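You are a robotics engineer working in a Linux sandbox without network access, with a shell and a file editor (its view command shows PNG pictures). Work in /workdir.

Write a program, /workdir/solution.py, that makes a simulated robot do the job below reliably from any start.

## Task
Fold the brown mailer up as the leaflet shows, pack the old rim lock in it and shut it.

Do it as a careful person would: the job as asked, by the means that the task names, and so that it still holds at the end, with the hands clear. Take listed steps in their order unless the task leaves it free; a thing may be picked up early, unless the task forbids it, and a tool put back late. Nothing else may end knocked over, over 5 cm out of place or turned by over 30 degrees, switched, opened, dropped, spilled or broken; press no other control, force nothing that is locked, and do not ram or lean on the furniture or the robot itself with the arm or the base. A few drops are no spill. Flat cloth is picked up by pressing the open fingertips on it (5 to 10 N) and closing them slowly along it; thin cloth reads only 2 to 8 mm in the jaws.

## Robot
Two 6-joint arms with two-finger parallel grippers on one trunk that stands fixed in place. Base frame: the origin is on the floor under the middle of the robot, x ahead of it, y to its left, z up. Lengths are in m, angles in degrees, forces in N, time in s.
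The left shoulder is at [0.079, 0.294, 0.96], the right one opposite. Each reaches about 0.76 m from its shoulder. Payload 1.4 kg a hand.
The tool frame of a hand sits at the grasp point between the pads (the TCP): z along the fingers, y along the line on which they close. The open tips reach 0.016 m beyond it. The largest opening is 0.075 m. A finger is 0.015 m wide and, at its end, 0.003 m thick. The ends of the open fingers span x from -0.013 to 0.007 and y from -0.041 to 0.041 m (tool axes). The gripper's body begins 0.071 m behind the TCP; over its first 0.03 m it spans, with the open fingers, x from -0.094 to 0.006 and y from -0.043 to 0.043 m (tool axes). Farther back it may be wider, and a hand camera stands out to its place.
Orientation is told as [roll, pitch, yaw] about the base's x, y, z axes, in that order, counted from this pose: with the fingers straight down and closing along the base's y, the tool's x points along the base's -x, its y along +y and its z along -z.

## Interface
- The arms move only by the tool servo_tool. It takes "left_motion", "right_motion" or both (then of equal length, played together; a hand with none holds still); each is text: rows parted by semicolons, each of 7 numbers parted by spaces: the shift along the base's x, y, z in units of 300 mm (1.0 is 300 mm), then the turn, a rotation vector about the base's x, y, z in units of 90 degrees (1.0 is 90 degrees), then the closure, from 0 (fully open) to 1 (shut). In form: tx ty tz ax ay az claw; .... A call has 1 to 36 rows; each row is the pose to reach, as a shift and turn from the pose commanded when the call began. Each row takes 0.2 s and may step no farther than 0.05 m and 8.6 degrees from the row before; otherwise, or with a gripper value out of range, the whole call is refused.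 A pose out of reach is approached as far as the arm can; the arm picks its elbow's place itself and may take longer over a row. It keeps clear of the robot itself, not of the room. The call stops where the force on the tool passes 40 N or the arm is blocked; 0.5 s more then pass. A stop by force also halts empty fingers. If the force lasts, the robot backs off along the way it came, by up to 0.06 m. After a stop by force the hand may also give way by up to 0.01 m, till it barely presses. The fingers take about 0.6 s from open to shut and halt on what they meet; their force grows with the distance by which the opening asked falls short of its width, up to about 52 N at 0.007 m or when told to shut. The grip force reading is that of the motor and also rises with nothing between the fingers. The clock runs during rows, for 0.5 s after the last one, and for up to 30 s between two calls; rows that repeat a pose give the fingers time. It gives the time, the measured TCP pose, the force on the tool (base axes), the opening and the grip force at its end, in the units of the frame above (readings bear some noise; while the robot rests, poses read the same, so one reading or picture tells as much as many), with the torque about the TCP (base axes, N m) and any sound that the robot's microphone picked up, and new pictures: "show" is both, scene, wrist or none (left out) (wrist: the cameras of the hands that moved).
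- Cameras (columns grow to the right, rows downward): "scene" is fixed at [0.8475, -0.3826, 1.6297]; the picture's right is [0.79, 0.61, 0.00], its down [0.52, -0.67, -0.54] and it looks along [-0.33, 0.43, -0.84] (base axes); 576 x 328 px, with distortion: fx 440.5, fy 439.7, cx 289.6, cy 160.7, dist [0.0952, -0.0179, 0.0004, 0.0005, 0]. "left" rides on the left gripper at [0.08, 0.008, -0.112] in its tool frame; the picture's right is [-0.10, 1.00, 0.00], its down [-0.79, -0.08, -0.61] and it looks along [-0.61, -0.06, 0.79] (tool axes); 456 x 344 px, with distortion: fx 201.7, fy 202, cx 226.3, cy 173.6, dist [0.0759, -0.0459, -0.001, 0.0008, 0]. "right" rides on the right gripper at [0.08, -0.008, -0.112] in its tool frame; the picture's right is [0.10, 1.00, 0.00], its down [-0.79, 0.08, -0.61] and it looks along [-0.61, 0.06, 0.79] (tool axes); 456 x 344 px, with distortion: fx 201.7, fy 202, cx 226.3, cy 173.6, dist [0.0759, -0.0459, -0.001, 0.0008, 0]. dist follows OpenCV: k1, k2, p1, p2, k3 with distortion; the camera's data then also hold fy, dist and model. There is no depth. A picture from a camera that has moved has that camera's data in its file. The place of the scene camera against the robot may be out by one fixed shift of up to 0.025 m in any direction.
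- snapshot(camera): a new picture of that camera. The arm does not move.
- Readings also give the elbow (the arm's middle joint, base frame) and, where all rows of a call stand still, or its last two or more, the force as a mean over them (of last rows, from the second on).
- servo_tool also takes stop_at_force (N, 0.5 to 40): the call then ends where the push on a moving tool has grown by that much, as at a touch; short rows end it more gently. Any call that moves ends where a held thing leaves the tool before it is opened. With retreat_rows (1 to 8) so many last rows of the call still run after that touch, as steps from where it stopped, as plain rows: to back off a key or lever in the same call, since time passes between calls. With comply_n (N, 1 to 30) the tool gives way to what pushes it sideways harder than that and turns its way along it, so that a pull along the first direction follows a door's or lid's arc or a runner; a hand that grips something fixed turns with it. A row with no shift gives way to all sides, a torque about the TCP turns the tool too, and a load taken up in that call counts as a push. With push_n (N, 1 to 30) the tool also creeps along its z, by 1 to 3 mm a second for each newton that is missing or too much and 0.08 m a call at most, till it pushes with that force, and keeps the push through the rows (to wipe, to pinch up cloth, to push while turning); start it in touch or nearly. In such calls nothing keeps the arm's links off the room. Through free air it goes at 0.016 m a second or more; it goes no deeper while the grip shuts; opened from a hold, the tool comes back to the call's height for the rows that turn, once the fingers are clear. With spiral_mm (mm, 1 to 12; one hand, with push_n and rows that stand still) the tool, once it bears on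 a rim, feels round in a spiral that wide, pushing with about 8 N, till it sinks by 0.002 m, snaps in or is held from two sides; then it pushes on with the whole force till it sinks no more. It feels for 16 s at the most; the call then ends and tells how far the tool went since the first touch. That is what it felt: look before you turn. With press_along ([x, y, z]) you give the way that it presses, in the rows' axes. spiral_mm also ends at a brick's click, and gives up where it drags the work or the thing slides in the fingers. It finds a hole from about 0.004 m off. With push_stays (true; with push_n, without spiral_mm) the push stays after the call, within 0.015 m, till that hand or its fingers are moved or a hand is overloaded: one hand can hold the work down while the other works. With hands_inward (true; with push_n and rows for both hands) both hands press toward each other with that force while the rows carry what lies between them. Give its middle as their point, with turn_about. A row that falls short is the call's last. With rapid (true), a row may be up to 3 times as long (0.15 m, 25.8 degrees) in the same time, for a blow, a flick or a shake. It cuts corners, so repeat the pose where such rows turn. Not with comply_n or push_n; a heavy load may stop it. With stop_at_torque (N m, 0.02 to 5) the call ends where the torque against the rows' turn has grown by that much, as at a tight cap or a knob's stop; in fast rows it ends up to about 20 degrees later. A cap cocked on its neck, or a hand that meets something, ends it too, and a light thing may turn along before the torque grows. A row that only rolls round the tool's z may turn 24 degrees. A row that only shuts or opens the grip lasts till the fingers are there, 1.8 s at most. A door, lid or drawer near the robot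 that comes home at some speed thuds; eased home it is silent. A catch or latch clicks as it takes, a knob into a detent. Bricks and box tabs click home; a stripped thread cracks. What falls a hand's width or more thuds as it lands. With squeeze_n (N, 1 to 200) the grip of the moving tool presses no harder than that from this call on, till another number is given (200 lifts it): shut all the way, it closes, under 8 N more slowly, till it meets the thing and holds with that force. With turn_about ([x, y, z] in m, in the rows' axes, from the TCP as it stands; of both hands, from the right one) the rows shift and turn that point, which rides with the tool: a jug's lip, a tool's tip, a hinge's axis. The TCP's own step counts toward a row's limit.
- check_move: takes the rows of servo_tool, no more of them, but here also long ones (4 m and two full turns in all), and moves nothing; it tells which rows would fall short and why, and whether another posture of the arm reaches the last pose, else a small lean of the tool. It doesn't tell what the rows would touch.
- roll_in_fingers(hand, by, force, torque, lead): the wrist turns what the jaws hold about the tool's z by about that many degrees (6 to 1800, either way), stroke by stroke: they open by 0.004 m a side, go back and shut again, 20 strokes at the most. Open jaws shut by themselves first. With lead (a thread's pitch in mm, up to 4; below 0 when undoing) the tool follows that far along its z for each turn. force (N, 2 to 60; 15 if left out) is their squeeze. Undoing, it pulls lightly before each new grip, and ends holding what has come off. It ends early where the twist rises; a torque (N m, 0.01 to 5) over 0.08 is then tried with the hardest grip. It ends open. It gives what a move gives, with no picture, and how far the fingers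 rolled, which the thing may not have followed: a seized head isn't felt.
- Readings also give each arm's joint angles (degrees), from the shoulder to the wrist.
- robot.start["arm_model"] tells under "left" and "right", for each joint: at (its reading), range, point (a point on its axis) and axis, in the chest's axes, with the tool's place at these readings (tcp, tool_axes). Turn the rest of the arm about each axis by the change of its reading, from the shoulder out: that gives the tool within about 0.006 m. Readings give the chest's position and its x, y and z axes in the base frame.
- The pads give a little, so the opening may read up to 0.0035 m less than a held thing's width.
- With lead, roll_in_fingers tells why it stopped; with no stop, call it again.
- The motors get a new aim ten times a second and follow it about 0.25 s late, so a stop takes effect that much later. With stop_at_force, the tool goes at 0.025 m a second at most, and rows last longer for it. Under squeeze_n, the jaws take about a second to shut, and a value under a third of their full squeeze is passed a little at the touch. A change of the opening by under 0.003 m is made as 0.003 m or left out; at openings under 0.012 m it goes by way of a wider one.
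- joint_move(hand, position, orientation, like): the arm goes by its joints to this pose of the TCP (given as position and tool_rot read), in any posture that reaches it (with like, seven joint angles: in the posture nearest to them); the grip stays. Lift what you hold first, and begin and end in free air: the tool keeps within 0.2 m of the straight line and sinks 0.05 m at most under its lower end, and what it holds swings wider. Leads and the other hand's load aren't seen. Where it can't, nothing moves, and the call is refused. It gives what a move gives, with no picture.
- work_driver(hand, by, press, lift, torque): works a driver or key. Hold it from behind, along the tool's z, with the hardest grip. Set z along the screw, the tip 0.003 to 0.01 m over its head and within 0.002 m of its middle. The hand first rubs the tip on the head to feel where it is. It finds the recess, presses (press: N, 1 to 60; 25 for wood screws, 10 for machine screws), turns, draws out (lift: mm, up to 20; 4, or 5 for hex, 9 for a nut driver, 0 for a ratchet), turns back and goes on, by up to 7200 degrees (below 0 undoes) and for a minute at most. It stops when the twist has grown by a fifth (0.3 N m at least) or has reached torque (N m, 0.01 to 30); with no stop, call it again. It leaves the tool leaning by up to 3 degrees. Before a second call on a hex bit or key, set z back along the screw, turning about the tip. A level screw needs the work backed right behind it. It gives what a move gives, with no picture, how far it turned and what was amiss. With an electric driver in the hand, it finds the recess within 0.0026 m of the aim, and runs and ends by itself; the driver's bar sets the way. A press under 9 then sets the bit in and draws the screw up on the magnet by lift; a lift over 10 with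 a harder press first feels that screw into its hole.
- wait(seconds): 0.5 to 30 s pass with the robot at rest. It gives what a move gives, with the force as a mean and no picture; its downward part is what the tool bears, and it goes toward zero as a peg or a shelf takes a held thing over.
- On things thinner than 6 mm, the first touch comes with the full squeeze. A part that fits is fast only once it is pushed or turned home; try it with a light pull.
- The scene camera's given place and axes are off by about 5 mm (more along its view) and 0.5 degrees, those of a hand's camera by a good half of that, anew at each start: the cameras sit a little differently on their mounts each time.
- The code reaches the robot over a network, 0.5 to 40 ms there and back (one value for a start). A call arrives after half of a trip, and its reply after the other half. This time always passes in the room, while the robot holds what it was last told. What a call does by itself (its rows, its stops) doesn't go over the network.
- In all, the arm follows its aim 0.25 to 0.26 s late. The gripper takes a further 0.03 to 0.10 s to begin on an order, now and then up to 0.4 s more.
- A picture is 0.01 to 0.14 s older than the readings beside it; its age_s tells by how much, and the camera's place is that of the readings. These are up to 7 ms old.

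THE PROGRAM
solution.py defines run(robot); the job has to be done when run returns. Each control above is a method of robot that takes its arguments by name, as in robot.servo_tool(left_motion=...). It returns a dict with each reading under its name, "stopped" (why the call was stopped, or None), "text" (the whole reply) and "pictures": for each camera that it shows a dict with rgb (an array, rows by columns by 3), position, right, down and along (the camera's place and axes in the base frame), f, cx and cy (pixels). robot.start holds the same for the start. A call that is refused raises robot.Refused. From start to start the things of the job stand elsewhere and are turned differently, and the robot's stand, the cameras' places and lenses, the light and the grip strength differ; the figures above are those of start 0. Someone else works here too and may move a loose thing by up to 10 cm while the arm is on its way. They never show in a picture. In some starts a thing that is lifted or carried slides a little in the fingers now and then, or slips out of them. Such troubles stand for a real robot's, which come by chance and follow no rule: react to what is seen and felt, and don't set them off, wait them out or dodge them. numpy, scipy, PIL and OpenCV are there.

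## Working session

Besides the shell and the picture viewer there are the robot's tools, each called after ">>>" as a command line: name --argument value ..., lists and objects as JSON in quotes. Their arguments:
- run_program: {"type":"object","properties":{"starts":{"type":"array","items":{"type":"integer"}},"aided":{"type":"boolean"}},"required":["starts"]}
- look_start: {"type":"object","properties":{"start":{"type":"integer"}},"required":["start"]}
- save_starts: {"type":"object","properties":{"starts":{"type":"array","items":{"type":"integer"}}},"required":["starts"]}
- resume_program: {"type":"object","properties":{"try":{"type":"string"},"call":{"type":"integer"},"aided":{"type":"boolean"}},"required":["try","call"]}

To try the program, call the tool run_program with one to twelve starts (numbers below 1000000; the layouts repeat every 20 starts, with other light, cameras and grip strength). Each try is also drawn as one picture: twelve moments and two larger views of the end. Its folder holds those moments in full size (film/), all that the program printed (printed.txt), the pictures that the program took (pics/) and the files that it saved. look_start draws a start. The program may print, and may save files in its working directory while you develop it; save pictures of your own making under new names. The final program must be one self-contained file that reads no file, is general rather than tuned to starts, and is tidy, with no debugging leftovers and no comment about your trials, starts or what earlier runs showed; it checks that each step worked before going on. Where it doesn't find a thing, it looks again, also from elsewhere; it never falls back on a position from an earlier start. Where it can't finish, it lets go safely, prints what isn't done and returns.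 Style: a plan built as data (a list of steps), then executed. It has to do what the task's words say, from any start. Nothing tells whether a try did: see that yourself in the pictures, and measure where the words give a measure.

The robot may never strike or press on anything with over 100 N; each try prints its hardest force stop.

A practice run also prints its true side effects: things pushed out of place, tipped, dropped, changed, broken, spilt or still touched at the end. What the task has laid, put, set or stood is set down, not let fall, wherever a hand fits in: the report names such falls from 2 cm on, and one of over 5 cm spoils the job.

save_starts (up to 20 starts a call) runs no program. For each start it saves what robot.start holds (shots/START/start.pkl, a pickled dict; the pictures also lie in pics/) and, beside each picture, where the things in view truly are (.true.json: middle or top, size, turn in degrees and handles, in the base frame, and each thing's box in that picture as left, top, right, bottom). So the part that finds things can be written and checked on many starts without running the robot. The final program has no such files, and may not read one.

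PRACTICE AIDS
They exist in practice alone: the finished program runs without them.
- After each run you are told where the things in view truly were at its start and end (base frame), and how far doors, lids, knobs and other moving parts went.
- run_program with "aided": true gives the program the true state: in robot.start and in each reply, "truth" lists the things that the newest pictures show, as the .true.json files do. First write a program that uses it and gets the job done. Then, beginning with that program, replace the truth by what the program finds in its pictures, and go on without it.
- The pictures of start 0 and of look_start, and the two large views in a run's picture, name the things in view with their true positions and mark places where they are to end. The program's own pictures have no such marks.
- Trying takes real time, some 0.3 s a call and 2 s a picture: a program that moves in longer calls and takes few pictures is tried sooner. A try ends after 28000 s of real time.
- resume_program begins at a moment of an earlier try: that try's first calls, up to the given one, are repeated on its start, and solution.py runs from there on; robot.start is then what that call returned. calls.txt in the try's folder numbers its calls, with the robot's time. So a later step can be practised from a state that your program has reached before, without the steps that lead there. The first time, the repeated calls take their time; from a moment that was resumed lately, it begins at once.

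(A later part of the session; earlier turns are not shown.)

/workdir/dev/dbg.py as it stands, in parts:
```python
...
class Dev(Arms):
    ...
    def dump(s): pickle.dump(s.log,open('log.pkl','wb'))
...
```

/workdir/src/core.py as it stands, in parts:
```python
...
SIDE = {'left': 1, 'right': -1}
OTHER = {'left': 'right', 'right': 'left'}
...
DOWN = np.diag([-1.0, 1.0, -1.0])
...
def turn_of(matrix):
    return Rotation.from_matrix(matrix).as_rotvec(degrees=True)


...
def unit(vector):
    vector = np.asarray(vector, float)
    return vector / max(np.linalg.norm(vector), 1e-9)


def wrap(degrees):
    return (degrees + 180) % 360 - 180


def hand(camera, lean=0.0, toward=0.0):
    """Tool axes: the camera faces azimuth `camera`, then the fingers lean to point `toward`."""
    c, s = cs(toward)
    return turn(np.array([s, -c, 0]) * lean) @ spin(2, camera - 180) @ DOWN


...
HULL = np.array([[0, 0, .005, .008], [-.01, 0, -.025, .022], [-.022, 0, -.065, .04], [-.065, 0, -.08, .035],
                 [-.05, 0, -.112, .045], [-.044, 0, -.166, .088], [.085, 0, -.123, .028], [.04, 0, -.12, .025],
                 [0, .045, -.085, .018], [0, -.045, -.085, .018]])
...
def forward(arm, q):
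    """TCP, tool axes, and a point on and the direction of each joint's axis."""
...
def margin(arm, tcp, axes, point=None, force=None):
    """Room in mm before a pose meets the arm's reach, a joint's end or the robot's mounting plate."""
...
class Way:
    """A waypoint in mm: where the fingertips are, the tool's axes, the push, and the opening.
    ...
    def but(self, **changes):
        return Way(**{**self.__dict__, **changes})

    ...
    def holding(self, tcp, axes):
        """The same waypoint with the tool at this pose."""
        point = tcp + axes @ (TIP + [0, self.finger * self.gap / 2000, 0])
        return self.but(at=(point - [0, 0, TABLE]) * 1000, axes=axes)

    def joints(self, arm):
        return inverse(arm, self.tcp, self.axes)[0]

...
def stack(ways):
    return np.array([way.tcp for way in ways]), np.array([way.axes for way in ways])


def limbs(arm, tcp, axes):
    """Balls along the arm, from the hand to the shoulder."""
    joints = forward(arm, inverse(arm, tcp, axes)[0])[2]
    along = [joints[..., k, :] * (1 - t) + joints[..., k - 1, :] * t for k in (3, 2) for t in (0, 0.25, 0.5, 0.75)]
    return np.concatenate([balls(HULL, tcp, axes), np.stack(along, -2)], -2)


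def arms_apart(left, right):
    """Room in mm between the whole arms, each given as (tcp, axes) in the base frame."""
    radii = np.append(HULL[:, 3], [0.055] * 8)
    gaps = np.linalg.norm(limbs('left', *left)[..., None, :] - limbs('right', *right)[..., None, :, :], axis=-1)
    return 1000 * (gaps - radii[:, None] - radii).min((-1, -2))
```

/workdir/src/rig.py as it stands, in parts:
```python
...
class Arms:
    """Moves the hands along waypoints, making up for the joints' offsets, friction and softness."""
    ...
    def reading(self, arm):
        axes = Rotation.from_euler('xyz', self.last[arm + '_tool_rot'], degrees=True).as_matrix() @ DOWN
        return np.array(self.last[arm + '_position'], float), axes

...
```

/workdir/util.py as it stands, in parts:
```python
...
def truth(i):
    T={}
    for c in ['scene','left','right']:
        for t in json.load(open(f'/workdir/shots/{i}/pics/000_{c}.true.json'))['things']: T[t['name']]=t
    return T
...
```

```bash
cd /workdir; cat src/eye.py; cat lib.py kin.py kall.sh
```

```text
# ---------------------------------------------------------------- seeing

CAMERAS = ('left', 'right', 'scene')
ERRORS = {'hand': [0.6, 0.6, 0.6, 2, 2.5, 3, 3, 3, 3, 0.35, 0.35, 0.35], 'scene': [1] * 6 + [15] * 3 + [0.6] * 3}
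PLAY = {'hand': [0.08, 0.12, 0.12, 0.4, 0.35, 0.35] + [0.4] * 3 + [0.05] * 3, 'scene': [1] * 6 + [0.3] * 3 + [0.02] * 3}


def lattice(*ranges, count=4):
    return np.array(list(itertools.product(*(np.linspace(low, high, count) for low, high in ranges)))) / 1000


def solids(arm, tcp, axes, gap):
    """Clouds of points whose hulls cover an arm: its links first, then its hand."""
    joints = forward(arm, inverse(arm, tcp, axes)[0])[2]
    links = [(joints[k:k + 2, None] + lattice(*[(-42, 42)] * 3, count=2)).reshape(-1, 3) for k in range(4)]
    parts = [lattice((-94, 8), (-62, 62), (-101, -69)), lattice((-85, 0), (-40, 40), (-215, -101))]
    parts += [np.vstack([lattice((-7, 8), (gap / 2 - 1, gap / 2 + 4), (17, 17)),
                         lattice((-94, 8), (gap / 2 - 1, gap / 2 + 27), (-71, -71))]) * (1, s, 1) for s in (1, -1)]
    return links + [tcp + part @ axes.T for part in [lattice((0, 110), (-22, 22), (-145, -97))] + parts]


def sample(layer, pixels, outside=np.nan):
    flat = np.nan_to_num(pixels, nan=-9).astype(np.float32).reshape(-1, 2)
    rows = np.vstack([flat, np.zeros((-len(flat) % 1000, 2), np.float32)]).reshape(-1, 1000, 2)
    return cv2.remap(layer, rows, None, cv2.INTER_LINEAR, borderValue=outside).ravel()[:len(flat)].reshape(pixels.shape[:-1])


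def axes_of(picture):
    return Rotation.from_matrix(np.column_stack([picture['right'], picture['down'], picture['along']])).as_matrix()


class View:
    """One picture, where its camera stood, and what its pixels look like."""

    def __init__(self, camera, picture, mount, errors):
        self.camera, self.picture, self.mount = camera, picture, mount
        self.kind, self.play = 'hand' if mount else 'scene', np.zeros(12)
        if mount:
            tool = axes_of(picture) @ mount[1].T
            self.joints = inverse(camera, picture['position'] - tool @ mount[0], tool)[0]
        self.stand = self.corrected(errors)
        rgb = cv2.GaussianBlur(picture['rgb'].astype(np.float32), (0, 0), 0.7)
        red, blue, self.light = rgb[..., 0], rgb[..., 2], rgb.max(-1)
        brown = (red - blue) / (red + blue + 30)
        cast = np.median(np.append(brown[(self.light > 70) & (brown < 0.17)], 0.06))
        self.warm = red * (1 - cast) - blue * (1 + cast)
        self.brown = np.clip((self.warm / (red + blue + 30) - 0.05) / 0.12, 0, 1)
        self.hidden = np.zeros(red.shape, np.uint8)

    def corrected(self, errors):
        """The camera's place and axes, given the errors of the arm's six joints and of the camera's mount."""
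        errors, place, axes = errors + self.play, np.array(self.picture['position']), axes_of(self.picture)
        if self.mount:
            tcp, tool = forward(self.camera, self.joints + errors[:6])[:2]
            place, axes = tcp + tool @ self.mount[0], tool @ self.mount[1]
        return place + axes @ errors[6:9] / 1000, axes @ turn(errors[9:])

    def project(self, points, stand=None):
        place, axes = stand or self.stand
        lens, local = self.picture, (points - place) @ axes
        flat = local[..., :2] / np.where(local[..., 2:] > 0.015, local[..., 2:], np.nan)
        (x, y), (k1, k2, p1, p2, k3) = np.moveaxis(flat, -1, 0), lens['dist']
        r = np.minimum(x * x + y * y, 2.2)
        scale = 1 + r * (k1 + r * (k2 + r * k3)) + 2 * (p1 * y + p2 * x)
        return np.stack([lens['f'] * (x * scale + p2 * r) + lens['cx'], lens['fy'] * (y * scale + p1 * r) + lens['cy']], -1)

    def hulls(self, clouds):
        mask = np.zeros_like(self.hidden)
        for pixels in map(self.project, clouds):
            pixels = np.clip(pixels[np.isfinite(pixels[:, 0])], -9999, 9999)
            if len(pixels) > 2:
                cv2.fillConvexPoly(mask, cv2.convexHull(pixels.round().astype(np.int32)), 1)
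        return mask

    def outline(self, faces):
        mask = np.zeros_like(self.hidden)
        for pixels in map(self.project, faces):
            if np.isfinite(pixels).all():
                cv2.fillPoly(mask, [(16 * np.clip(pixels, -9999, 9999)).round().astype(np.int32)], 1, shift=4)
        return mask

    def layer(self, look, screens=()):
        """How much each pixel looks 'brown', 'grey', 'dark' or 'white', from 0 to 1; not a number where hidden."""
        usual = np.median(np.append(self.light[(self.brown < 0.3) & (self.hidden == 0) & (self.light > 60)], 110))
        shade = np.log(np.maximum(self.light, 1) / usual)
        layers = {'brown': self.brown, 'grey': 1 - self.brown, 'white': (shade + 0.3) / 0.8 * (1 - self.brown),
                  'dark': np.maximum((-shade - 0.4) / 0.5, np.maximum(self.brown, shade > 0.5) / 2)}
        hidden = self.hidden | self.outline([face for thing in screens for face in thing.shown()])
        return np.where(hidden, np.nan, np.clip(layers[look], 0, 1)).astype(np.float32)

    def evidence(self, edge, leaflet, target):
        """For each pixel, the area in square mm that speaks for card being there (above 0) or against it."""
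        (place, axes), lens = self.stand, self.picture
        y, x = np.indices(self.hidden.shape)
        rays = np.dstack([(x - lens['cx']) / lens['f'], (y - lens['cy']) / lens['fy'], np.ones(x.shape)]) @ axes.T
        spots = place[:2] + rays[..., :2] * (TABLE - place[2]) / np.minimum(rays[..., 2:], -0.05)
        plain = (np.abs(spots @ edge[:2] - edge[2] - 0.3) < 0.29) & (self.outline(leaflet.shown()) == 0)
        weights = np.where(self.brown > 0.5, plain, -1.0 * (self.layer('dark') < 0.7)) * (self.hidden == 0)
        return (weights * (1000 * math.dist(place, target) / lens['f']) ** 2).astype(np.float32)

    def silhouette(self, rims, faces):
        """The edge points that should show against the background: their indices, pixels and outward normals."""
        at, along, out, off = np.moveaxis(self.project(rims), 1, 0)
        normal = (along - at)[:, ::-1] * (1, -1)
        normal /= np.linalg.norm(normal, axis=1, keepdims=True) + 1e-9
        normal *= np.sign(((out - at) * normal).sum(1, keepdims=True))
        at = at + normal * np.abs(((off - at) * normal).sum(1, keepdims=True)) * CARD / 2
        probes = at[:, None] + normal[:, None] * [[-3], [2], [4]]
        covered, hidden = (sample(mask.astype(np.float32), probes, 1) for mask in (self.outline(faces), self.hidden))
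        shown = np.flatnonzero((covered[:, 1:].max(1) < 0.3) & (covered[:, 0] > 0.5) & (hidden.max(1) < 0.1))
        return shown, at[shown], normal[shown]

    def shift(self, at, normal, most=36):
        """The shift in pixels that lays these edge points best onto the card's outline."""
        steps, layer = np.arange(-most, most + 1, 3), self.layer('brown')
        shifts = np.stack(np.meshgrid(steps, steps), -1).reshape(-1, 1, 2)
        contrast = sample(layer, at + shifts - 4 * normal) - sample(layer, at + shifts + 4 * normal)
        return shifts[np.argmax(np.nansum(contrast, 1) - 0.02 * np.abs(shifts).sum((1, 2)))]

    def edges(self, at, normal, reach):
        """How far along each normal the card ends, in pixels; not a number where it is not seen to."""
        steps = np.arange(-reach - 2.5, reach + 2.6, 0.5)
        line = at[:, None] + normal[:, None] * steps[:, None]
        warm, brown, steps = sample(self.warm, line), sample(self.layer('brown'), line), steps[5:-5]
        drop = np.nan_to_num(np.maximum(warm[:, 3:-7] - warm[:, 7:-3], 0) * (brown[:, :-10] - brown[:, 10:] > 0.55))
        peak = steps[np.argmax(drop * (1 - 0.5 * (steps / reach) ** 2), 1)]
        weight = drop ** 3 * (np.abs(steps - peak[:, None]) < 1.6)
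        return np.where(weight.any(1), weight @ steps / (weight.sum(1) + 1e-9), np.nan)


def contrast(layers, pairs, poses):
    """For each pose, by how much the inner points of the pairs stand out from the outer ones, on average."""
    total, count = np.zeros(len(poses)), np.zeros(len(poses))
    for (view, layer), first in itertools.product(layers, range(0, len(poses), 2000)):
        some = slice(first, first + 2000)
        values = sample(layer, view.project(placed(pairs.reshape(-1, 3), poses[some])))
        steps = values[:, ::2] - values[:, 1::2]
        total[some] += np.nansum(steps, 1)
        count[some] += np.isfinite(steps).sum(1)
    return total / (count + len(pairs) / 2)


def search(views, look, thing, centre, spans, step, allowed=None, screens=()):
    """The pose within `spans` of `centre` where a thing's outline fits the pictures best, and how well."""
    layers, size = [(view, view.layer(look, screens)) for view in views], np.abs(thing.pairs(0)[..., :2]).max()
    steps = np.array([step, step, np.degrees(1.3 * step / size)])
    while True:
        lines = [np.linspace(-span, span, 2 * math.ceil(span / one) + 1) for span, one in zip(spans, steps)]
        poses = centre + np.stack(np.meshgrid(*lines), -1).reshape(-1, 3)
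        poses = poses[allowed(poses)] if allowed and allowed(poses).any() else poses
        scores = contrast(layers, thing.pairs(max(900 * steps[0], 4), 3 if len(poses) > 3000 else 1), poses)
        centre, spans, steps = poses[scores.argmax()], 1.2 * steps, steps / 2.5
        if steps[0] < 0.0008:
            return centre, scores.max()


def cover(views, look, thing):
    """The share of a thing's silhouette that has its look, in the pictures that show enough of it."""
    values = [view.layer(look)[view.outline(thing.shown()) > 0] for view in views]
    shares = [np.nanmean(some > 0.6, where=np.isfinite(some)) for some in values if np.isfinite(some).sum() > max(60, len(some) / 3)]
    return np.mean(shares) if shares else np.nan


def agreement(maps, thing):
    """The area of card in the thing's silhouettes, less the area there that is plainly not card."""
    faces = thing.shown()
    return sum(float(cv2.sumElems(weights * view.outline(faces))[0]) for view, weights in maps)


def scan(maps, thing, name, angles):
    """Sets a crease to the angle that agrees best with the pictures, favouring the angle that it has."""
    usual, scores = thing[name], []
    for angle in (usual, *angles):
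        thing[name] = angle
        scores.append(agreement(maps, thing) - 5 * abs(angle - usual))
    thing[name] = (usual, *angles)[np.argmax(scores)]


def table_edge(views, near):
    """The table's edge between the robot and a point on the table, as its inward normal and its offset."""
    layers, angle, gap = [(view, view.layer('grey')) for view in views], np.degrees(np.arctan2(near[1], near[0])), 0.13
    for turns, gaps, inset in ((80, 0.17, 0.012), (5, 0.016, 0.005), (1, 0.004, 0.003)):
        angles, gaps = (a.ravel() for a in np.meshgrid(angle + turns * np.linspace(-1, 1, 41), gap + gaps * np.linspace(-1, 1, 29)))
        pairs = np.array([[(s * inset, along, TABLE) for s in (1, -1)] for along in np.linspace(-0.3, 0.35, 60)])
        best = contrast(layers, pairs, np.column_stack([near[:2] - gaps[:, None] * np.transpose(cs(angles)), angles])).argmax()
        angle, gap = angles[best], gaps[best]
    return np.array([*cs(angle), near[:2] @ cs(angle) - gap])


class Eyes:
    """Takes pictures and fits the mailer to them, along with the errors of the arms and of the cameras."""

    def __init__(self, arms):
        self.arms, self.errors, self.mounts = arms, np.zeros((3, 12)), {}
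        self.sureness = np.diag(np.ravel([ERRORS['hand'], ERRORS['hand'], ERRORS['scene']]) ** -2.0)
        for arm in SIDE:
            (tcp, axes), picture = arms.reading(arm), arms.robot.start['pictures'][arm]
            self.mounts[arm] = axes.T @ (picture['position'] - tcp), axes.T @ axes_of(picture)

    def view(self, camera, picture=None):
        picture = picture or self.arms.robot.snapshot(camera=camera)['pictures'][camera]
        view = View(camera, picture, self.mounts.get(camera), self.errors[CAMERAS.index(camera)])
        clouds = [lattice((-60, 155), (-430, 430), (803, 857), count=6)]
        for arm in SIDE:
            if arm != camera:
                clouds += solids(arm, *self.arms.pose(arm), self.arms.width(arm))
            else:
                tool = view.stand[1] @ view.mount[1].T
                clouds += solids(arm, view.stand[0] - tool @ view.mount[0], tool, self.arms.width(arm))[5:]
        view.hidden = cv2.dilate(view.hulls(clouds), np.ones((9, 9), np.uint8))
        return view

    def fit(self, views, thing, doubt, reaches=(12, 9, 6, 4, 3, 3), rough=(), learn=False):
        """Refines the thing's state, each part by about its `doubt`. Tells how much of the outline each view shows."""
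        size, prior = len(thing.state), np.r_[thing.state, self.errors.ravel(), np.zeros(12 * len(views))]
        sureness = np.diag(np.r_[doubt, np.ones(36), np.ravel([PLAY[view.kind] for view in views])] ** -2.0)
        sureness[size:size + 36, size:size + 36] = self.sureness
        guess = prior + np.r_[np.zeros(size + 36), np.ravel([view.play for view in views])]
        for reach in reaches:
            rows = self.linearise(views, thing, guess, reach, rough if reach == reaches[0] else ())
            slopes, misses = (np.concatenate(parts) for parts in zip(*rows))
            slopes, misses, step = slopes[np.isfinite(misses)], misses[np.isfinite(misses)], np.zeros(len(guess))
            for scale in (reach, reach / 2, reach / 4, reach / 4):
                weighted = slopes.T / (1 + ((misses - slopes @ step) / scale) ** 2) / max(reach / 2.5, 1.5) ** 2
                total = weighted @ slopes + sureness
                step = np.linalg.solve(total, weighted @ misses + sureness @ (prior - guess))
            guess = guess + step
        thing.state = guess[:size]
        if learn:
            self.errors = guess[size:size + 36].reshape(3, 12)
            self.sureness = np.linalg.inv(np.linalg.inv(total)[size:size + 36, size:size + 36])
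            self.arms.offset.update(zip(SIDE, self.errors[:2, :6]))
        return np.array([((np.abs(misses - slopes @ step) < 1.5).sum(), len(misses)) for slopes, misses in rows])

    def linearise(self, views, thing, guess, reach, rough):
        """For each view: how its edge points move with each unknown, and how far they are from the card's edge."""
        size, rows = len(thing.state), []
        rims, faces = np.concatenate(thing.parts(thing.rims, guess[:size])), thing.parts(thing.faces, guess[:size])
        centres = [some[:, 0] for some in thing.rims]
        nudged = np.array([np.concatenate(thing.parts(centres, guess[:size] + nudge)) for nudge in 0.1 * np.eye(size)])
        for k, view in enumerate(views):
            shared, own = size + 12 * CAMERAS.index(view.camera), size + 36 + 12 * k
            errors, view.play = guess[shared:shared + 12], guess[own:own + 12]
            view.stand = view.corrected(errors)
            shown, at, normal = view.silhouette(rims, faces)
            slopes, misses = np.zeros((len(shown), len(guess))), np.zeros(0)
            if len(shown):
                moved = [*view.project(nudged[:, shown])] + [view.project(rims[shown, 0], view.corrected(errors + nudge))
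                                                            for nudge in 0.1 * np.eye(12)]
                moved = np.nan_to_num(((moved - view.project(rims[shown, 0])) * normal).sum(-1).T) / 0.1
                slopes[:, :size] = moved[:, :size]
                slopes[:, shared:shared + 12] = slopes[:, own:own + 12] = moved[:, size:]
                shift = view.shift(at, normal) if view in rough else np.zeros(2)
                misses = view.edges(at + shift, normal, reach) + (normal * shift).sum(1)
            rows.append((slopes, misses))
        return rows
import util,time,pickle,sys
from util import truth,start,save,grid
for f in ('core','rig','card','eye','plan','moves','job'): exec(compile(open('/workdir/src/%s.py'%f).read(),'/workdir/src/%s.py'%f,'exec'))
class R:
    def __init__(s,st): s.start=st
def draw(view,things=(),edge=None,cols=((0,255,0),(0,255,255),(255,0,255))):
    im=view.picture['rgb'].copy(); im[view.hidden>0]=im[view.hidden>0]*[.6,.6,.6]+[0,0,50]
    for t,c in zip(things,cols):
        for f in t.shown():
            p=view.project(f)
            if np.isfinite(p).all(): cv2.polylines(im,[(16*p.clip(-9999,9999)).astype(np.int32)],True,c,1,cv2.LINE_AA,4)
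    if edge is not None:
        P=np.array([[*(edge[:2]*edge[2]+t*np.array([-edge[1],edge[0]])),TABLE] for t in np.arange(-.8,.8,.02)])
        for p in view.project(P):
            if np.isfinite(p).all() and abs(p).max()<999: cv2.circle(im,tuple(p.round().astype(int).tolist()),1,(255,0,0),-1)
    return im
# kinematic mock of the whole job over layouts
from lib import *
from scipy.spatial.transform import Rotation as Rot
R0=np.diag([-1.,1.,-1.])
class Mock:
    class Refused(Exception): pass
    def __init__(s,i): s.start=start(i); s.cur=dict(s.start); s.calls=0; s.hold=0.002
    def servo_tool(s,**k):
        r=dict(s.cur); r['stopped']=None; r['text']=''; s.calls+=1
        for h in('left','right'):
            if h+'_motion' in k:
                A=np.array([[float(x) for x in row.split()] for row in k[h+'_motion'].split(';')]); assert len(A)<=36
                D=np.vstack([np.zeros(7),A]); assert np.linalg.norm(np.diff(D[:,:3],axis=0),axis=1).max()*.3<=.05
                Q=Rot.from_rotvec(D[:,3:6]*np.pi/2); assert np.degrees((Q[1:]*Q[:-1].inv()).magnitude()).max()<=8.6
                r[h+'_position']=np.array(r[h+'_position'])+A[-1,:3]*.3; r[h+'_tool_rot']=(Q[-1]*Rot.from_euler('xyz',r[h+'_tool_rot'],degrees=True)).as_euler('xyz',degrees=True); r[h+'_width']=max(.075*(1-A[-1,6]),s.hold); n=len(A)
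        r['time']+=n*.2+.5; s.cur=r; return r
LAY=pickle.load(open('layouts.pkl','rb'))
LOCKS={0:(.684,-.074,-79),1:(.599,.351,-3),2:(.532,.282,160),3:(.588,-.172,35),4:(.548,-.125,168),5:(.527,-.156,-155),6:(.625,-.109,-138),7:(.539,-.122,-48),8:(.545,.376,-109),9:(.599,.306,164),10:(.535,-.128,63),11:(.64,-.132,96),12:(.513,-.032,-102),13:(.537,-.188,-57),14:(.609,-.003,-24),15:(.59,.274,-154),16:(.563,.015,61),17:(.524,.013,-128),18:(.569,-.189,-48),19:(.607,-.176,1)}
class K(Job):
    def survey(s):
        m=truth(s.i)['brown mailer']; s.mailer.pose=(*m['centre'][:2],m['yaw']); s.edge,s.leaflet.pose=LAY[s.i]; s.lock.pose=LOCKS[s.i]; s.o=[]; s.looks=0; s.warn=[]
        for arm in SIDE: s.perch(arm)
        go=s.arms.go
        def go2(paths,**k):
            for h,w in paths.items():
                w=[w] if isinstance(w,Way) else w; m=room(h,[a.slack() for a in w],(0,0,0))[0]; o=s.arms.aim[OTHER[h]]
                c=arms_apart(*(stack(w),(o.tcp,o.axes))[::SIDE[h]]).min()
                if m<-2: s.o.append('!m%.0f'%m)
                if c<-8: s.o.append('!c%.0f'%c)
            go(paths,**k)
        s.arms.go=go2; s.arms.track=lambda arm,ways,most=0,within=0,**k:(go2({arm:ways},**k),True)[1]
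    def look(s,*a,**k): s.looks+=1; return []
    def find_lock(s): pass
    def spot_lock(s,*a): return True
    def carry(s,arm,o,route):
        s.o.append('[%s%d %.0f %.0f %.0f]'%(arm[0],len(route),*(route[-1]*[100,100,1])[:2],wrap(route[-1][2]))); Job.carry(s,arm,o,route)
    def station(s,steps):
        r=Job.station(s,steps); s.o.append('%d%s%.0f'%(r[0].stage,r[1][0],s.rank(r[0],s.mailer.pose[None])[0,1])); s.robot.hold=.056 if not r[0].leaves else .002; return r
    def fetch_lock(s,g):
        p=s.lock.pose; Job.fetch_lock(s,g); s.robot.hold=.002
        if np.any(p!=s.lock.pose): s.o.append('fetch%.0f'%(1000*math.dist(p,s.lock.pose)))
    def pack(s,*a): Job.pack(s,*a); s.robot.hold=.002
    def let_go(s): s.o.append('LETGO'); raise KeyError
for st in PLAN:
    if st.play is Job.pack: st.play=K.pack
rt=Planner.route
def rt2(s,*a):
    r=rt(s,*a)
    if r[1]<5: J.o.append('!r%.0f'%r[1])
    return r
Planner.route=rt2
if __name__=='__main__':
  for i in map(int,sys.argv[1:]):
    t=time.time(); J=K(Mock(i)); J.i=i; J.eyes.view=lambda *a:None; J.survey()
    try: J.work_off(PLAN)
    except KeyError: pass
    print(i,' '.join(J.o),'| t%.0f cpu%.0f calls%d looks%d'%(J.robot.cur['time'],time.time()-t,J.robot.calls,J.looks),flush=True)
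export OMP_NUM_THREADS=1 OPENBLAS_NUM_THREADS=1; python kin.py 0 1 2 3 4 5 6 7 8 9 > /tmp/k0.txt 2>&1 & python kin.py 10 11 12 13 14 15 16 17 18 19 > /tmp/k1.txt 2>&1; wait; cat /tmp/k0.txt /tmp/k1.txt | sed 's/calls.*//'
```

```bash
cd /workdir; ls runs | tail -5; d=$(ls -d runs/061*); cat $d/out.txt; grep -n "def drag" -A32 dev/dbg.py | cut -c1-220
```

```text
057_start3
058_start3
059_start3
060_start3
061_start3
   lock 0 True cov0.65 (6 -5 2)
   lock 20 True cov0.56 (-1 0 1)
survey t51 [0.709 0.705 0.124] [  0.63   0.32 -42.44] 
 [[-0.2, 0.3, -0.0, 0.9, 1.1, -2.0, 3.9, -0.7, 0.5, -0.1, 0.1, -0.1], [0.5, 0.7, -0.1, -0.2, 1.3, -2.5, -1.2, 1.0, -1.0, -0.3, 0.2, 0.1], [0.0, 0.0, 0.0, 0.0, 0.0, 0.0, -2.2, 4.7, 21.1, 0.1, -0.7, -0.4]]
MARK 20 t51 stage 1
    25 right hand out of reach, approached as far as the arm can: row 1 (row 1: the arm would meet the other arm; short by 0.015 m and 0.
    26 right hand out of reach, approached as far as the arm can: row 1 (row 1: the arm would meet the other arm; short by 0.006 m and 0.
    27 right hand out of reach, approached as far as the arm can: row 1 (row 1: the arm would meet the other arm; short by 0.016 m and 3.
TROUBLE 27 a pose was out of reach
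    29 left hand out of reach, approached as far as the arm can: row 1 (row 1: the arm would meet the other arm; short by 0.017 m and 1.0
    30 right hand out of reach, approached as far as the arm can: row 2 (row 2: the arm would meet the other arm; short by 0.01 m and 2.0
    31 right hand out of reach, approached as far as the arm can: row 1 (row 1: the arm would meet the other arm; short by 0.01 m and 0.0
    32 left hand out of reach, approached as far as the arm can: row 7 (row 7: the arm would meet the other arm; short by 0.006 m and 1.0
MARK 35 t82 stage 1
 carried right 10 to(365 -131 -46) miss(13 44 38)
    69 left hand out of reach, approached as far as the arm can: row 3 (row 3: joint 6 at its end (1 is at the shoulder); short by 0.008 
 carried left 4 to(352 -86 -23) miss(5 1 12)
 > break the back crease: right m15 opt 22/3
MARK 96 t183 stage 2
 > raise the front wall: right m14 opt 22/3
MARK 117 t218 stage 2
 > raise the front wall: right m13 opt 22/3
MARK 140 t253 stage 3
 > raise the back wall: left m25 opt 0/2
MARK 163 t306 stage 4
END t306 real353 ['fold the left back ear in', 'fold the right back ear in']
69:    def drag(s,poses,pts,f=7):
70-        B=s.see(); poses=[B]+[np.array(p) for p in poses]; A={}
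71-        for h in SIDE:
72-            c=[Way((*pts[h],3),hand(cam,tl,to),(0,0,-f)) for tl in(0,15,30) for to in range(0,360 if tl else 1,30) for cam in range(0,360,30)]
73-            m=[min(room(h,[a,a.slack().by(0,0,80)],poses).min(),25)-k*.005 for k,a in enumerate(c)]; A[h]=c[np.argmax(m)]; s.out('plan drag',h,round(max(m)))
74-        s.to({h:[a.slack().by(0,0,90),a.slack().by(0,0,12)] for h,a in A.items()}); s.do({h:[a.slack(),a] for h,a in A.items()},step=8)
75-        err={h:(s.where(h).at-s.aim[h].at)*[1,1,0] for h in SIDE}
76-        for p in poses[1:]:
77-            T={h:A[h].on(p).by(*err[h]) for h in SIDE}; F={h:unit(T[h].at-s.aim[h].at)*f*.4+[0,0,-f] for h in SIDE}
78-            s.go({h:[s.aim[h].but(push=F[h]),T[h].but(push=F[h])] for h in SIDE},step=12); s.B=p; s.say('drag',*SIDE)
79-        for k in range(2):
80-            s.go({h:s.aim[h].but(push=s.aim[h].push+(T[h].at-s.where(h).at)*[.2,.2,0]) for h in SIDE}); s.say('drag',*SIDE)
81-        s.go({h:[s.where(h),s.where(h).by(0,0,20),s.where(h).by(0,0,90)] for h in SIDE},step=20); s.say('dragged'); s.pretend(p)
82-    def setup(s):
83-        l=s.T['old rim lock']; s.P=Planner(np.array([.7071,.7071,.172*.7071]),[Block((.630,.321,-42.5),.42,.193,.265),Block((*l['centre'][:2],l['yaw']),.105,.056,.02)])
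84-    def pick(s,work,hold):
85-        r=s.P.rank(work,hold,s.B[None])[0]; h=list(SIDE)[int(r[2])] if r[0]>-999 else None
86-        s.out('plan',h,r.round(),s.B.round(3)); return (r[1],h,work[int(r[3])].ways,hold[int(r[4])].ways) if h else (-99,None,None,None)
87-    def station(s,work,hold,shape,angle,ahead=()):
88-        s.see(); r=s.pick(work,hold)
89-        if r[0]>=ENOUGH: return r[1:]
90-        poses,cost,legs=s.P.trips(s.B,shape,pinch((25,-25,45,-45))); k=np.flatnonzero(np.isfinite(cost))
91-        R=s.P.rank(work,hold,poses[k]); sc=2*R[:,0]-cost[k]; ok=R[:,1]>ENOUGH
92-        for w,hh in ahead:
93-            ok[ok]=s.P.rank(w,hh,poses[k][ok])[:,1]>ENOUGH+5; sc+=12*ok
94-            if not ok.any(): break
95-        for h,o,route in legs(k[np.argmax(sc)]): s.carry(h,o.ways,route)
96-        s.see(); r=s.pick(work,hold)
97-        if r[0]<0: raise Trouble('REACH no station')
98-        return r[1:]
99-    def carry(s,h,L,route):
100-        s.see(); goal=route[-1]; s.out('plan carry',h,len(route),goal.round(3)); s.enter(h,L[0]); s.do({h:L[1]},step=20); s.do({h:L[2]},squeeze_n=40,dwell=4)
101-        a=L[2].by(0,0,4); s.go({h:[a.on(p) for p in route]+[L[2].on(goal)]},step=25); s.B=goal; s.say('carried',h); s.do({h:L[1]},dwell=2,squeeze_n=200); s.do({h:L[0]}); s.leave(h); s.pretend(goal)
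```

```bash
cd /workdir; d=$(ls -d runs/061*); cut -c1-150 $d/trace.txt | sed -n 1,110p
```

```text
   lock 0 True cov0.65 (6 -5 2)
  1 t9 box(392 -8 -16) |l(-118 5 199) e(0 -1 0) w75 
  2 t14 box(392 -8 -16) |r(-31 -86 277) e(-1 0 2) w75 
   look 5 err(-1 2 0) cov1.00 
  6 t20 box(392 -8 -16) |l(-83 214 244) e(2 0 4) w75 
  7 t24 box(392 -8 -16) |r(-96 67 136) e(-1 0 0) w75 
   look 10 err(-3 1 0) cov1.00 
  11 t33 box(392 -8 -16) |l(-13 211 254) e(-1 1 -2) w75 
  12 t39 box(392 -8 -16) |r(-208 23 226) e(-1 1 0) w75 
   look 15 err(-2 2 1) cov1.00 
  16 t46 box(392 -8 -16) |l(-2 138 137) e(-1 -1 0) w75 
  17 t51 box(392 -8 -16) |r(-144 -50 164) e(-1 -1 0) w75 
   look 20 err(-3 2 1) cov1.00 
   lock 20 True cov0.56 (-1 0 1)
survey t51 [0.709 0.705 0.124] [  0.63   0.32 -42.44] 
 [[-0.2, 0.3, -0.0, 0.9, 1.1, -2.0, 3.9, -0.7, 0.5, -0.1, 0.1, -0.1], [0.5, 0.7, -0.1, -0.2, 1.3, -2.5, -1.2, 1.0, -1.0, -0.3, 0.2, 0.1], [0.0, 0.0, 0
MARK 20 t51 stage 1
  21 t68 box(392 -8 -16) |r(-2 1 93) e(0 -1 0) w50 
   look 24 err(-3 1 0) cov1.00 
  25 t70 box(392 -8 -16) |r(-1 3 91) e(3 2 76) w50 
    25 right hand out of reach, approached as far as the arm can: row 1 (row 1: the arm would meet the other arm; short by 0.015 m and 0.
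  26 t71 box(392 -8 -16) |r(-1 2 89) e(2 1 86) w50 
    26 right hand out of reach, approached as far as the arm can: row 1 (row 1: the arm would meet the other arm; short by 0.006 m and 0.
  27 t72 box(392 -8 -16) |r(-1 2 89) e(-9 128 86) w50 
    27 right hand out of reach, approached as far as the arm can: row 1 (row 1: the arm would meet the other arm; short by 0.016 m and 3.
TROUBLE 27 a pose was out of reach
  28 t73 box(392 -8 -16) |l(-1 139 137) e(0 0 0) w75 
  29 t74 box(392 -8 -16) |l(-1 139 137) e(-4 -15 -86) w75 
    29 left hand out of reach, approached as far as the arm can: row 1 (row 1: the arm would meet the other arm; short by 0.017 m and 1.0
  30 t75 box(392 -8 -16) |r(-4 42 117) e(-2 40 28) w75 
    30 right hand out of reach, approached as far as the arm can: row 2 (row 2: the arm would meet the other arm; short by 0.01 m and 2.0
  31 t76 box(392 -8 -16) |r(-7 40 121) e(-1 38 -57) w75 
    31 right hand out of reach, approached as far as the arm can: row 1 (row 1: the arm would meet the other arm; short by 0.01 m and 0.0
  32 t78 box(392 -8 -16) |l(89 167 161) e(91 29 25) w75 
    32 left hand out of reach, approached as far as the arm can: row 7 (row 7: the arm would meet the other arm; short by 0.006 m and 1.0
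  34 t81 box(392 -8 -16) |r(-108 81 163) e(-2 68 -47) w75 
MARK 35 t82 stage 1
   look 38 err(-2 1 0) cov1.00 
  39 t94 box(392 -8 -16) |r(-4 1 91) e(-2 0 -2) w50 
   look 42 err(-3 1 0) cov1.00 
  43 t97 box(392 -8 -16) |r(-3 1 14) e(0 0 -1) w50 
  44 t98 box(392 -8 -16) |r(-5 -1 0) e(-2 -2 -3) w50 
  45 t103 box(377 -86 -9) |r(-8 -50 -1) e(-3 -3 -4) w50 
  46 t104 box(377 -86 -9) |r(-7 -50 -1) e(-3 -4 -4) w50 
  47 t105 box(378 -86 -9) |r(-8 -51 0) e(-2 -4 -3) w50 
  48 t106 box(378 -87 -8) |r(-8 -50 0) e(-1 -5 -3) w50 
  49 t106 box(378 -87 -8) |r(-8 -50 0) e(-1 -5 -3) w50 
  50 t107 box(378 -87 -8) |r(-8 -50 0) e(0 1 0) w50 
  51 t108 box(378 -87 -8) |r(-9 -46 14) e(-2 -1 -1) w50 
  52 t109 box(378 -87 -8) |r(-7 -46 93) e(-1 0 0) w50 
  53 t112 box(378 -87 -8) |r(-84 -4 213) e(0 -1 1) w75 
   look 56 err(-2 1 0) cov1.00 
 carried right 10 to(365 -131 -46) miss(13 44 38)
  57 t130 box(378 -87 -8) |r(-124 -67 259) e(0 0 1) w75 
  58 t133 box(378 -87 -8) |l(106 -11 131) e(108 -12 38) w50 
   look 61 err(-2 1 0) cov1.00 
  62 t136 box(378 -87 -8) |l(104 -10 53) e(106 -11 38) w50 
  63 t137 box(378 -87 -8) |l(90 -1 17) e(92 -2 14) w50 
  64 t139 box(365 -87 -10) |l(78 -24 20) e(91 -23 17) w50 
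  65 t140 box(365 -87 -10) |l(78 -24 20) e(91 -23 17) w50 
  66 t141 box(359 -86 -11) |l(76 -22 19) e(84 -21 16) w50 
  67 t142 box(359 -86 -11) |l(75 -22 19) e(83 -21 16) w50 
  68 t142 box(359 -86 -11) |l(75 -22 19) e(82 -21 16) w50 
  69 t144 box(357 -85 -11) |l(93 -20 29) e(16 3 10) w50 
    69 left hand out of reach, approached as far as the arm can: row 3 (row 3: joint 6 at its end (1 is at the shoulder); short by 0.008 
  70 t145 box(357 -85 -11) |l(7 3 18) e(12 5 3) w50 
  71 t146 box(357 -85 -11) |l(11 3 99) e(16 5 6) w50 
  72 t149 box(357 -85 -11) |l(47 132 225) e(16 3 9) w75 
   look 76 err(-2 1 0) cov1.00 
 carried left 4 to(352 -86 -23) miss(5 1 12)
 > break the back crease: right m15 opt 22/3
  77 t158 box(357 -85 -11) |l(27 65 91) e(-1 0 -2) w0 
   look 80 err(-1 0 1) cov1.00 
  81 t160 box(357 -85 -11) |l(27 65 15) e(-1 0 0) w0 
  82 t162 box(357 -85 -11) |l(27 66 2) e(-2 1 -1) w0 
  83 t165 box(357 -85 -11) |r(-44 -114 49) e(-4 -3 -1) w0 
   look 86 err(-2 0 0) cov1.00 
  87 t168 box(357 -85 -11) |r(-44 -113 -20) e(-2 -2 -2) w0 
  88 t174 box(357 -83 -11) |r(-42 -113 51) e(0 0 1) w0 |l(27 64 2) e(-2 1 -1) w0 ba=12 ba=13
  89 t177 box(357 -83 -11) |r(-83 -34 219) e(0 -2 0) w75 
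  90 t178 box(357 -84 -11) |l(27 63 4) e(0 -1 2) w0 
  91 t179 box(357 -84 -11) |l(24 66 10) e(-4 2 -5) w0 ba=8
  92 t180 box(357 -85 -11) |l(29 66 91) e(0 1 -2) w0 ba=0
  93 t183 box(357 -85 -11) |l(-72 143 209) e(0 0 0) w75 
   look 96 err(-2 1 0) cov1.00 
MARK 96 t183 stage 2
 > raise the front wall: right m14 opt 22/3
  97 t188 box(357 -85 -11) |r(-113 -55 276) e(0 0 0) w75 
  98 t191 box(357 -85 -11) |l(28 17 93) e(0 0 0) w0 
   look 101 err(-2 0 0) cov1.00 
  102 t193 box(357 -85 -11) |l(28 16 15) e(-1 0 0) w0 
  103 t196 box(357 -85 -11) |l(24 19 -1) e(-4 2 -4) w0 
  104 t199 box(357 -85 -11) |r(-42 -112 48) e(0 -1 -2) w0 
   look 107 err(-4 1 0) cov1.00 
  108 t201 box(357 -85 -11) |r(-44 -111 -20) e(0 -1 -2) w0 
  109 t209 box(356 -82 -13) |r(-38 -104 69) e(1 -1 -1) w0 |l(25 18 -1) e(-5 4 -4) w0 fr=45
  110 t212 box(356 -82 -13) |r(-85 -79 196) e(-1 -2 0) w75 
  111 t214 box(356 -82 -13) |l(27 16 5) e(3 -2 6) w0 
  112 t214 box(356 -82 -13) |l(26 16 10) e(-3 2 -5) w0 
  113 t215 box(356 -82 -13) |l(28 15 90) e(-1 1 -3) w0 
  114 t218 box(356 -82 -13) |l(-65 113 225) e(-1 0 -1) w75 
   look 117 err(-1 1 0) cov1.00 
MARK 117 t218 stage 2
   look 120 err(-1 1 0) cov1.00 
 > raise the front wall: right m13 opt 22/3
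  121 t226 box(356 -82 -13) |l(28 17 93) e(-1 0 0) w0 
   look 124 err(-1 1 0) cov1.00 
  125 t228 box(356 -82 -13) |l(28 16 15) e(-1 0 0) w0 
  126 t231 box(356 -82 -13) |l(25 19 -1) e(-4 2 -4) w0 
  127 t234 box(356 -82 -13) |r(-42 -110 49) e(-1 0 -1) w0 
```

```bash
cd /workdir; grep -n "drag(" dev/*.py | cut -c1-260; cat > /tmp/a.py <<'E'
import sys; sys.path.insert(0,'/workdir')
from lib import *
import glob
L=pickle.load(open(glob.glob('runs/061*/log.pkl')[0],'rb'))
for r in L:
    if r['calls'][-1][1]==24:
        A=Arms.__new__(Arms); A.last=r['last']
        l,rr=A.reading('left'),A.reading('right'); print(arms_apart(l,rr), r['last']['left_joint angles'],r['last']['right_joint angles'])
        a,b=limbs('left',*l),limbs('right',*rr); radii=np.append(HULL[:,3],[.055]*8)
        G=1000*(np.linalg.norm(a[:,None]-b[None],axis=-1)-radii[:,None]-radii)
        for k in np.argsort(G.ravel())[:6]: print(np.unravel_index(k,G.shape),G.ravel()[k].round())
        print(l,rr)
LAY=pickle.load(open('layouts.pkl','rb'))
for i in range(20):
    m=truth(i)['brown mailer']; e=LAY[i][0]; print(i,np.round(m['centre'][:2],2),round(m['yaw']),'askew',round(wrap(m['yaw']-(np.degrees(np.arctan2(e[1],e[0]))-90))),'in',round(1000*(np.array(m['centre'][:2])@e[:2]-e[2])))
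E
python /tmp/a.py; sed -n 24,28p runs/061*/calls.txt | cut -c1-200
```

```text
dev/dbg.py:69:    def drag(s,poses,pts,f=7):
dev/lib1.py:114:    def drag(s,poses,pts,f=7):
28.42932796277184 [16.9, 47.9, 0.0, 59.8, 79.0, 59.8, -43.2] [39.8, 41.8, 0.0, 75.5, 57.1, 96.8, 57.9]
(np.int64(5), np.int64(5)) 28.0
(np.int64(3), np.int64(5)) 35.0
(np.int64(4), np.int64(5)) 41.0
(np.int64(2), np.int64(5)) 49.0
(np.int64(9), np.int64(5)) 58.0
(np.int64(2), np.int64(8)) 64.0
(array([0.4344, 0.126 , 0.8924]), array([[-0.5581676 ,  0.79382981, -0.24141905],
       [ 0.78832838,  0.4166128 , -0.45273849],
       [-0.25881905, -0.44302145, -0.85833833]])) (array([ 0.3885, -0.0044,  0.8532]), array([[-0.93716035,  0.31419674,  0.1516934 ],
       [ 0.31356947,  0.94913228, -0.02867228],
       [-0.15298584,  0.02069589, -0.98801165]]))
0 [0.44 0.03] -53 askew -8 in 106
1 [0.34 0.32] -9 askew -9 in 147
2 [0.26 0.29] -19 askew -19 in 167
3 [ 0.39 -0.01] -16 askew 30 in 149
4 [0.29 0.09] -10 askew 36 in 150
5 [0.28 0.07] -9 askew 37 in 123
6 [0.44 0.06] -20 askew 26 in 122
7 [0.36 0.06] -69 askew -24 in 179
8 [0.25 0.28] -25 askew -25 in 112
9 [0.37 0.32] 46 askew 46 in 201
10 [0.36 0.06] -31 askew 16 in 179
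11 [0.41 0.  ] -49 askew -4 in 122
12 [0.26 0.13] -11 askew 35 in 161
13 [0.5  0.18] -104 askew -15 in 179
14 [0.35 0.23] -24 askew 21 in 185
15 [0.25 0.25] -14 askew -14 in 132
16 [0.29 0.16] -48 askew -2 in 102
17 [0.34 0.13] -30 askew 17 in 112
18 [0.32 0.02] -73 askew -28 in 118
19 [0.31 0.02] -44 askew 2 in 122
24 68.1 s snapshot
25 70.3 s servo_tool
26 71.0 s servo_tool
27 71.8 s servo_tool
28 73.1 s servo_tool
```

```bash
cd /workdir; grep -l check_move runs/*/calls.txt | head -20; grep -rn "check_move" --include=*.py . | grep -v solution | cut -c1-200 | head; grep -rh "would meet the other" runs/*/printed.txt | head -5 | cut -c1-400
```

```text
runs/014_start18/calls.txt
runs/017_start18/calls.txt
./dev/e7.py:23:            try: r=robot.check_move(**{h+'_motion':rows(g,h,L)})
./dev/e7.py:34:        try: r=robot.check_move(left_motion=rows(g,'left',A),right_motion=rows(g,'right',B))
./old/dev1/e7.py:23:            try: r=robot.check_move(**{h+'_motion':rows(g,h,L)})
./old/dev1/e7.py:34:        try: r=robot.check_move(left_motion=rows(g,'left',A),right_motion=rows(g,'right',B))
```

```bash
cd /workdir; cat dev/e7.py | cut -c1-250; ls runs/017_start18; python - <<'E'
import pickle,glob
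for f in glob.glob('runs/017_start18/*.pkl'):
    d=pickle.load(open(f,'rb')); print(f,type(d),len(d))
    n=0
    for x in d:
        s=str(x[-1]) if isinstance(x,(tuple,list)) else str(x)
        if 'other arm' in s and n<2: print(s[:900]); n+=1
E
```

```text
def rows(g,h,L):
    p0,Ra=g.cmd[h]
    return ';'.join(' '.join('%.6f'%x for x in [*((p-p0)/0.3),*(Rot.from_matrix(R@Ra.T).as_rotvec()/(np.pi/2)),1]) for p,R in L)
def ok(h,p,R):
    q,sl=ik(h,p,R); return sl>0.01 and np.all(q>QLIM[:,0]+5) and np.all(q<QLIM[:,1]-5)
def rnd(rng,h,p,maxt=55):
    for k in range(200):
        t=rng.uniform(0,2*np.pi); az=np.arctan2(p[1]-0.3*SIDE[h],p[0]-0.06)
        R=rv(np.array([np.sin(t),-np.cos(t),0])*maxt*rng.uniform()**0.6)@Rz(az+rng.uniform(-1.9,1.9))@R0
        if ok(h,p,R): return R
def run(robot):
    g=Rig(robot); rng=np.random.default_rng(0); D=[]; R=rpy(0,0,0)
    for h in SIDE:
        o='left' if h=='right' else 'right'
        g.go(**{h:(np.array([0.38,0.2*SIDE[h],0.98]),R),o:(np.array([0.3,0.6*SIDE[o],0.98]),rpy(0,0,50*SIDE[o]))},claw={'left':1,'right':1})
        n=0
        while n<350:
            y=rng.uniform(-0.15,0.45)*SIDE[h]; z=rng.uniform(0.74,0.88); p=np.array([0.38,y,z]); R1=rnd(rng,h,p)
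            if R1 is None: continue
            L=[(p-[0.008*i,0,0],R1) for i in range(36)]
            k=[ok(h,*x) for x in L]+[False]; L=L[:k.index(False)]
            if len(L)<12: continue
            try: r=robot.check_move(**{h+'_motion':rows(g,h,L)})
            except robot.Refused as e: g.out(e); continue
            D.append((h,L,r['text'])); n+=1
    g.go(left=(np.array([0.36,0.2,0.9]),R),right=(np.array([0.36,-0.2,0.9]),R))
    n=0
    while n<700:
        c=np.array([rng.uniform(0.33,0.45),rng.uniform(-0.1,0.15),0.78]); a=rng.uniform(-1.2,1.2); d=np.array([np.sin(a),np.cos(a),rng.uniform(-0.2,0.2)])
        Rl=rnd(rng,'left',c,45); Rr=rnd(rng,'right',c,45)
        if Rl is None or Rr is None: continue
        A=[(c+d*(0.14-0.004*i),Rl) for i in range(36)]; B=[(c-d*(0.14-0.004*i),Rr) for i in range(36)]
        if not all(ok('left',*x) for x in A[::5]) or not all(ok('right',*x) for x in B[::5]): continue
        try: r=robot.check_move(left_motion=rows(g,'left',A),right_motion=rows(g,'right',B))
        except robot.Refused as e: g.out(e); continue
        D.append(('both',(A,B),r['text'])); n+=1
    pickle.dump(D,open('D.pkl','wb')); g.dump()
D.pkl
calls.txt
film
film.png
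log.pkl
out.txt
pics
printed.txt
solution.py
runs/017_start18/D.pkl <class 'list'> 1400
left hand would fall short: row 21, 22, 23, 24, 25, 26, 27, 28, 29, 30, 31, 32, 33, 34, 35, 36 (row 21: the arm would meet the other arm; short by 0.008 m and 0.0 degrees; no clear posture reaches the last pose from here)
left hand would fall short: row 1 (row 1: the arm would meet the other arm; short by 0.111 m and 74.0 degrees; no clear posture reaches the last pose from here; it does with the tool turned by [7.0, -13.0, -2.0] degrees about the base axes)
right hand would fall short: row 1 (row 1: the arm would meet the other arm; short by 0.115 m and 36.0 degrees; another posture of the arm reaches the last pose)
runs/017_start18/log.pkl <class 'list'> 3
```

```bash
cd /workdir; cat src/core.py src/rig.py > solution.py; cat >> solution.py <<'E'
import pickle
def run(robot):
    A=Arms(robot); rng=np.random.default_rng(1); D=[]
    def rnd(h,at,maxt=50):
        for k in range(100):
            w=Way(at,hand(rng.uniform(0,360),maxt*rng.uniform()**.6,rng.uniform(0,360)))
            if margin(h,w.tcp,w.axes)>15: return w
    def go(h,w):
        a,b=A.aim[h].joints(h),w.joints(h)
        A.go({h:[w.holding(*forward(h,a+(b-a)*t)[:2]) for t in np.linspace(0,1,13)[1:]]},step=45,swing=8)
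    for st in SIDE:
        mv=OTHER[st]
        go(st,Way((300,400*SIDE[st],220),DOWN)); go(mv,Way((330,380*SIDE[mv],200),DOWN))
        for i in range(16):
            w=None
            while w is None or arms_apart(*((w.tcp,w.axes),(A.aim[mv].tcp,A.aim[mv].axes))[::SIDE[st]])<80:
                w=rnd(st,(rng.uniform(320,430),SIDE[st]*rng.uniform(-40,100),rng.uniform(100,130)))
            try: go(st,w)
            except Trouble as e: print(e); continue
            S=A.reading(st); n=0
            while n<50:
                a=rng.uniform(-1.5,1.5); d=unit([np.sin(a),SIDE[mv]*np.cos(a),rng.uniform(-.3,.7)])
                c=w.at+rng.normal(0,1,3)*[20,20,35]; u=rnd(mv,c+d*170)
                if u is None: continue
                L=[u.but(at=c+d*t) for t in np.arange(330,0,-6.)]; P,M=stack(L)
                g=arms_apart(*(S,(P,M))[::SIDE[st]]); m=margin(mv,P,M)
                if not (g<70).any(): continue
                k=np.argmax(g<70); P,M,m=P[k:k+36],M[k:k+36],m[k:k+36]
                k=np.argmax(np.r_[m,-9]<3); P,M=P[:k],M[:k]
                if k<14: continue
                p0,m0=A.command[mv]
                rows=';'.join(' '.join('%.6f'%x for x in (*(p-p0)/.3,*turn_of(r@m0.T)/90,1)) for p,r in zip(P,M))
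                try: r=robot.check_move(**{mv+'_motion':rows})
                except robot.Refused as e: print(e); continue
                D.append((st,S,P,M,r['text'])); n+=1
    pickle.dump(D,open('D.pkl','wb'))
E
```

```text
(no output)
```

>>> run_program --starts '[18]' --aided true

```text
start 18: the program ran to its end; ended at 174 s after 1636 calls; force stops 0; side effects: none; picture: runs/062_start18/film.png
truly, at the start (base frame, m): brown mailer middle [0.322, 0.023, 0.741], turned -73.0 degrees; old rim lock middle [0.569, -0.189, 0.75], turned -48.0 degrees; brown mailer inside top [0.326, 0.024, 0.743], turned -73.0 degrees; brown mailer left outer wall middle [0.288, 0.13, 0.741], turned to -0.0 degrees (shut 90.0, open 0.0); brown mailer right inner wall middle [0.372, -0.136, 0.741], turned to 0.0 degrees (shut 90.0, open 0.0); brown mailer left wall top middle [0.28, 0.156, 0.741], turned to -0.0 degrees (shut 90.0, open 0.0); brown mailer left back ear middle [0.359, 0.146, 0.741], turned to 0.0 degrees (shut 90.0, open 0.0); brown mailer right wall top middle [0.364, -0.11, 0.741], turned to 0.0 degrees (shut 90.0, open 0.0); brown mailer left inner wall middle [0.272, 0.182, 0.741], turned to 0.0 degrees (shut 90.0, open 0.0); brown mailer right outer wall middle [0.356, -0.084, 0.741], turned to -0.0 degrees (shut 90.0, open 0.0); brown mailer left front ear middle [0.221, 0.103, 0.741], turned to -0.0 degrees (shut 90.0, open 0.0); brown mailer right front ear middle [0.285, -0.1, 0.741], turned to -0.0 degrees (shut 90.0, open 0.0); brown mailer back wall middle [0.392, 0.045, 0.741], turned to -0.0 degrees (shut 90.0, open 0.0); brown mailer right back ear middle [0.423, -0.056, 0.741], turned to 0.0 degrees (shut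 90.0, open 0.0); brown mailer left lid wing middle [0.433, 0.157, 0.741], turned to 0.0 degrees (shut 90.0, open 0.0); brown mailer front wall middle [0.252, 0.001, 0.741], turned to 0.0 degrees (shut 90.0, open 0.0)
truly, at the end (base frame, m): brown mailer middle [0.322, 0.023, 0.741], turned -73.0 degrees; old rim lock middle [0.569, -0.189, 0.75], turned -48.0 degrees; brown mailer inside top [0.326, 0.024, 0.743], turned -73.0 degrees; brown mailer right back ear middle [0.423, -0.056, 0.741], turned to 0.0 degrees (shut 90.0, open 0.0); brown mailer back wall middle [0.392, 0.045, 0.741], turned to -0.0 degrees (shut 90.0, open 0.0); brown mailer right lid wing middle [0.49, -0.023, 0.741], turned to 0.0 degrees (shut 90.0, open 0.0); brown mailer right outer wall middle [0.356, -0.084, 0.741], turned to -0.0 degrees (shut 90.0, open 0.0); brown mailer lid middle [0.461, 0.067, 0.741], turned to -0.0 degrees (shut 90.0, open 0.0); brown mailer right wall top middle [0.364, -0.11, 0.741], turned to 0.0 degrees (shut 90.0, open 0.0); brown mailer right inner wall middle [0.372, -0.136, 0.741], turned to 0.0 degrees (shut 90.0, open 0.0); brown mailer tuck flap middle [0.526, 0.087, 0.741], turned to -0.0 degrees (shut 90.0, open 0.0); brown mailer right front ear middle [0.285, -0.1, 0.741], turned to -0.0 degrees (shut 90.0, open 0.0); brown mailer front wall middle [0.252, 0.001, 0.741], turned to 0.0 degrees (shut 90.0, open 0.0); brown mailer left back ear middle [0.359, 0.146, 0.741], turned to 0.0 degrees (shut 90.0, open 0.0); brown mailer left lid wing middle [0.433, 0.157, 0.741], turned to 0.0 degrees (shut 90.0, open 0.0); brown mailer left outer wall middle [0.288, 0.13, 0.741], turned to -0.0 degrees (shut 90.0, open 0.0)
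truly, parts that move: brown mailer left outer wall turns from 90 (shut) to 0 (open) degrees: -0 at the start, -0 to -0 on the way, -0 at the end; brown mailer right inner wall turns from 90 (shut) to 0 (open) degrees: 0 at the start, 0 to 0 on the way, 0 at the end; brown mailer left wall top turns from 90 (shut) to 0 (open) degrees: -0 at the start, -0 to -0 on the way, -0 at the end; brown mailer left back ear turns from 90 (shut) to 0 (open) degrees: 0 at the start, 0 to 0 on the way, 0 at the end; brown mailer right wall top turns from 90 (shut) to 0 (open) degrees: 0 at the start, 0 to 0 on the way, 0 at the end; brown mailer left inner wall turns from 90 (shut) to 0 (open) degrees: 0 at the start, 0 to 0 on the way, 0 at the end; brown mailer right outer wall turns from 90 (shut) to 0 (open) degrees: -0 at the start, -0 to -0 on the way, -0 at the end; brown mailer left front ear turns from 90 (shut) to 0 (open) degrees: -0 at the start, -0 to -0 on the way, -0 at the end
```

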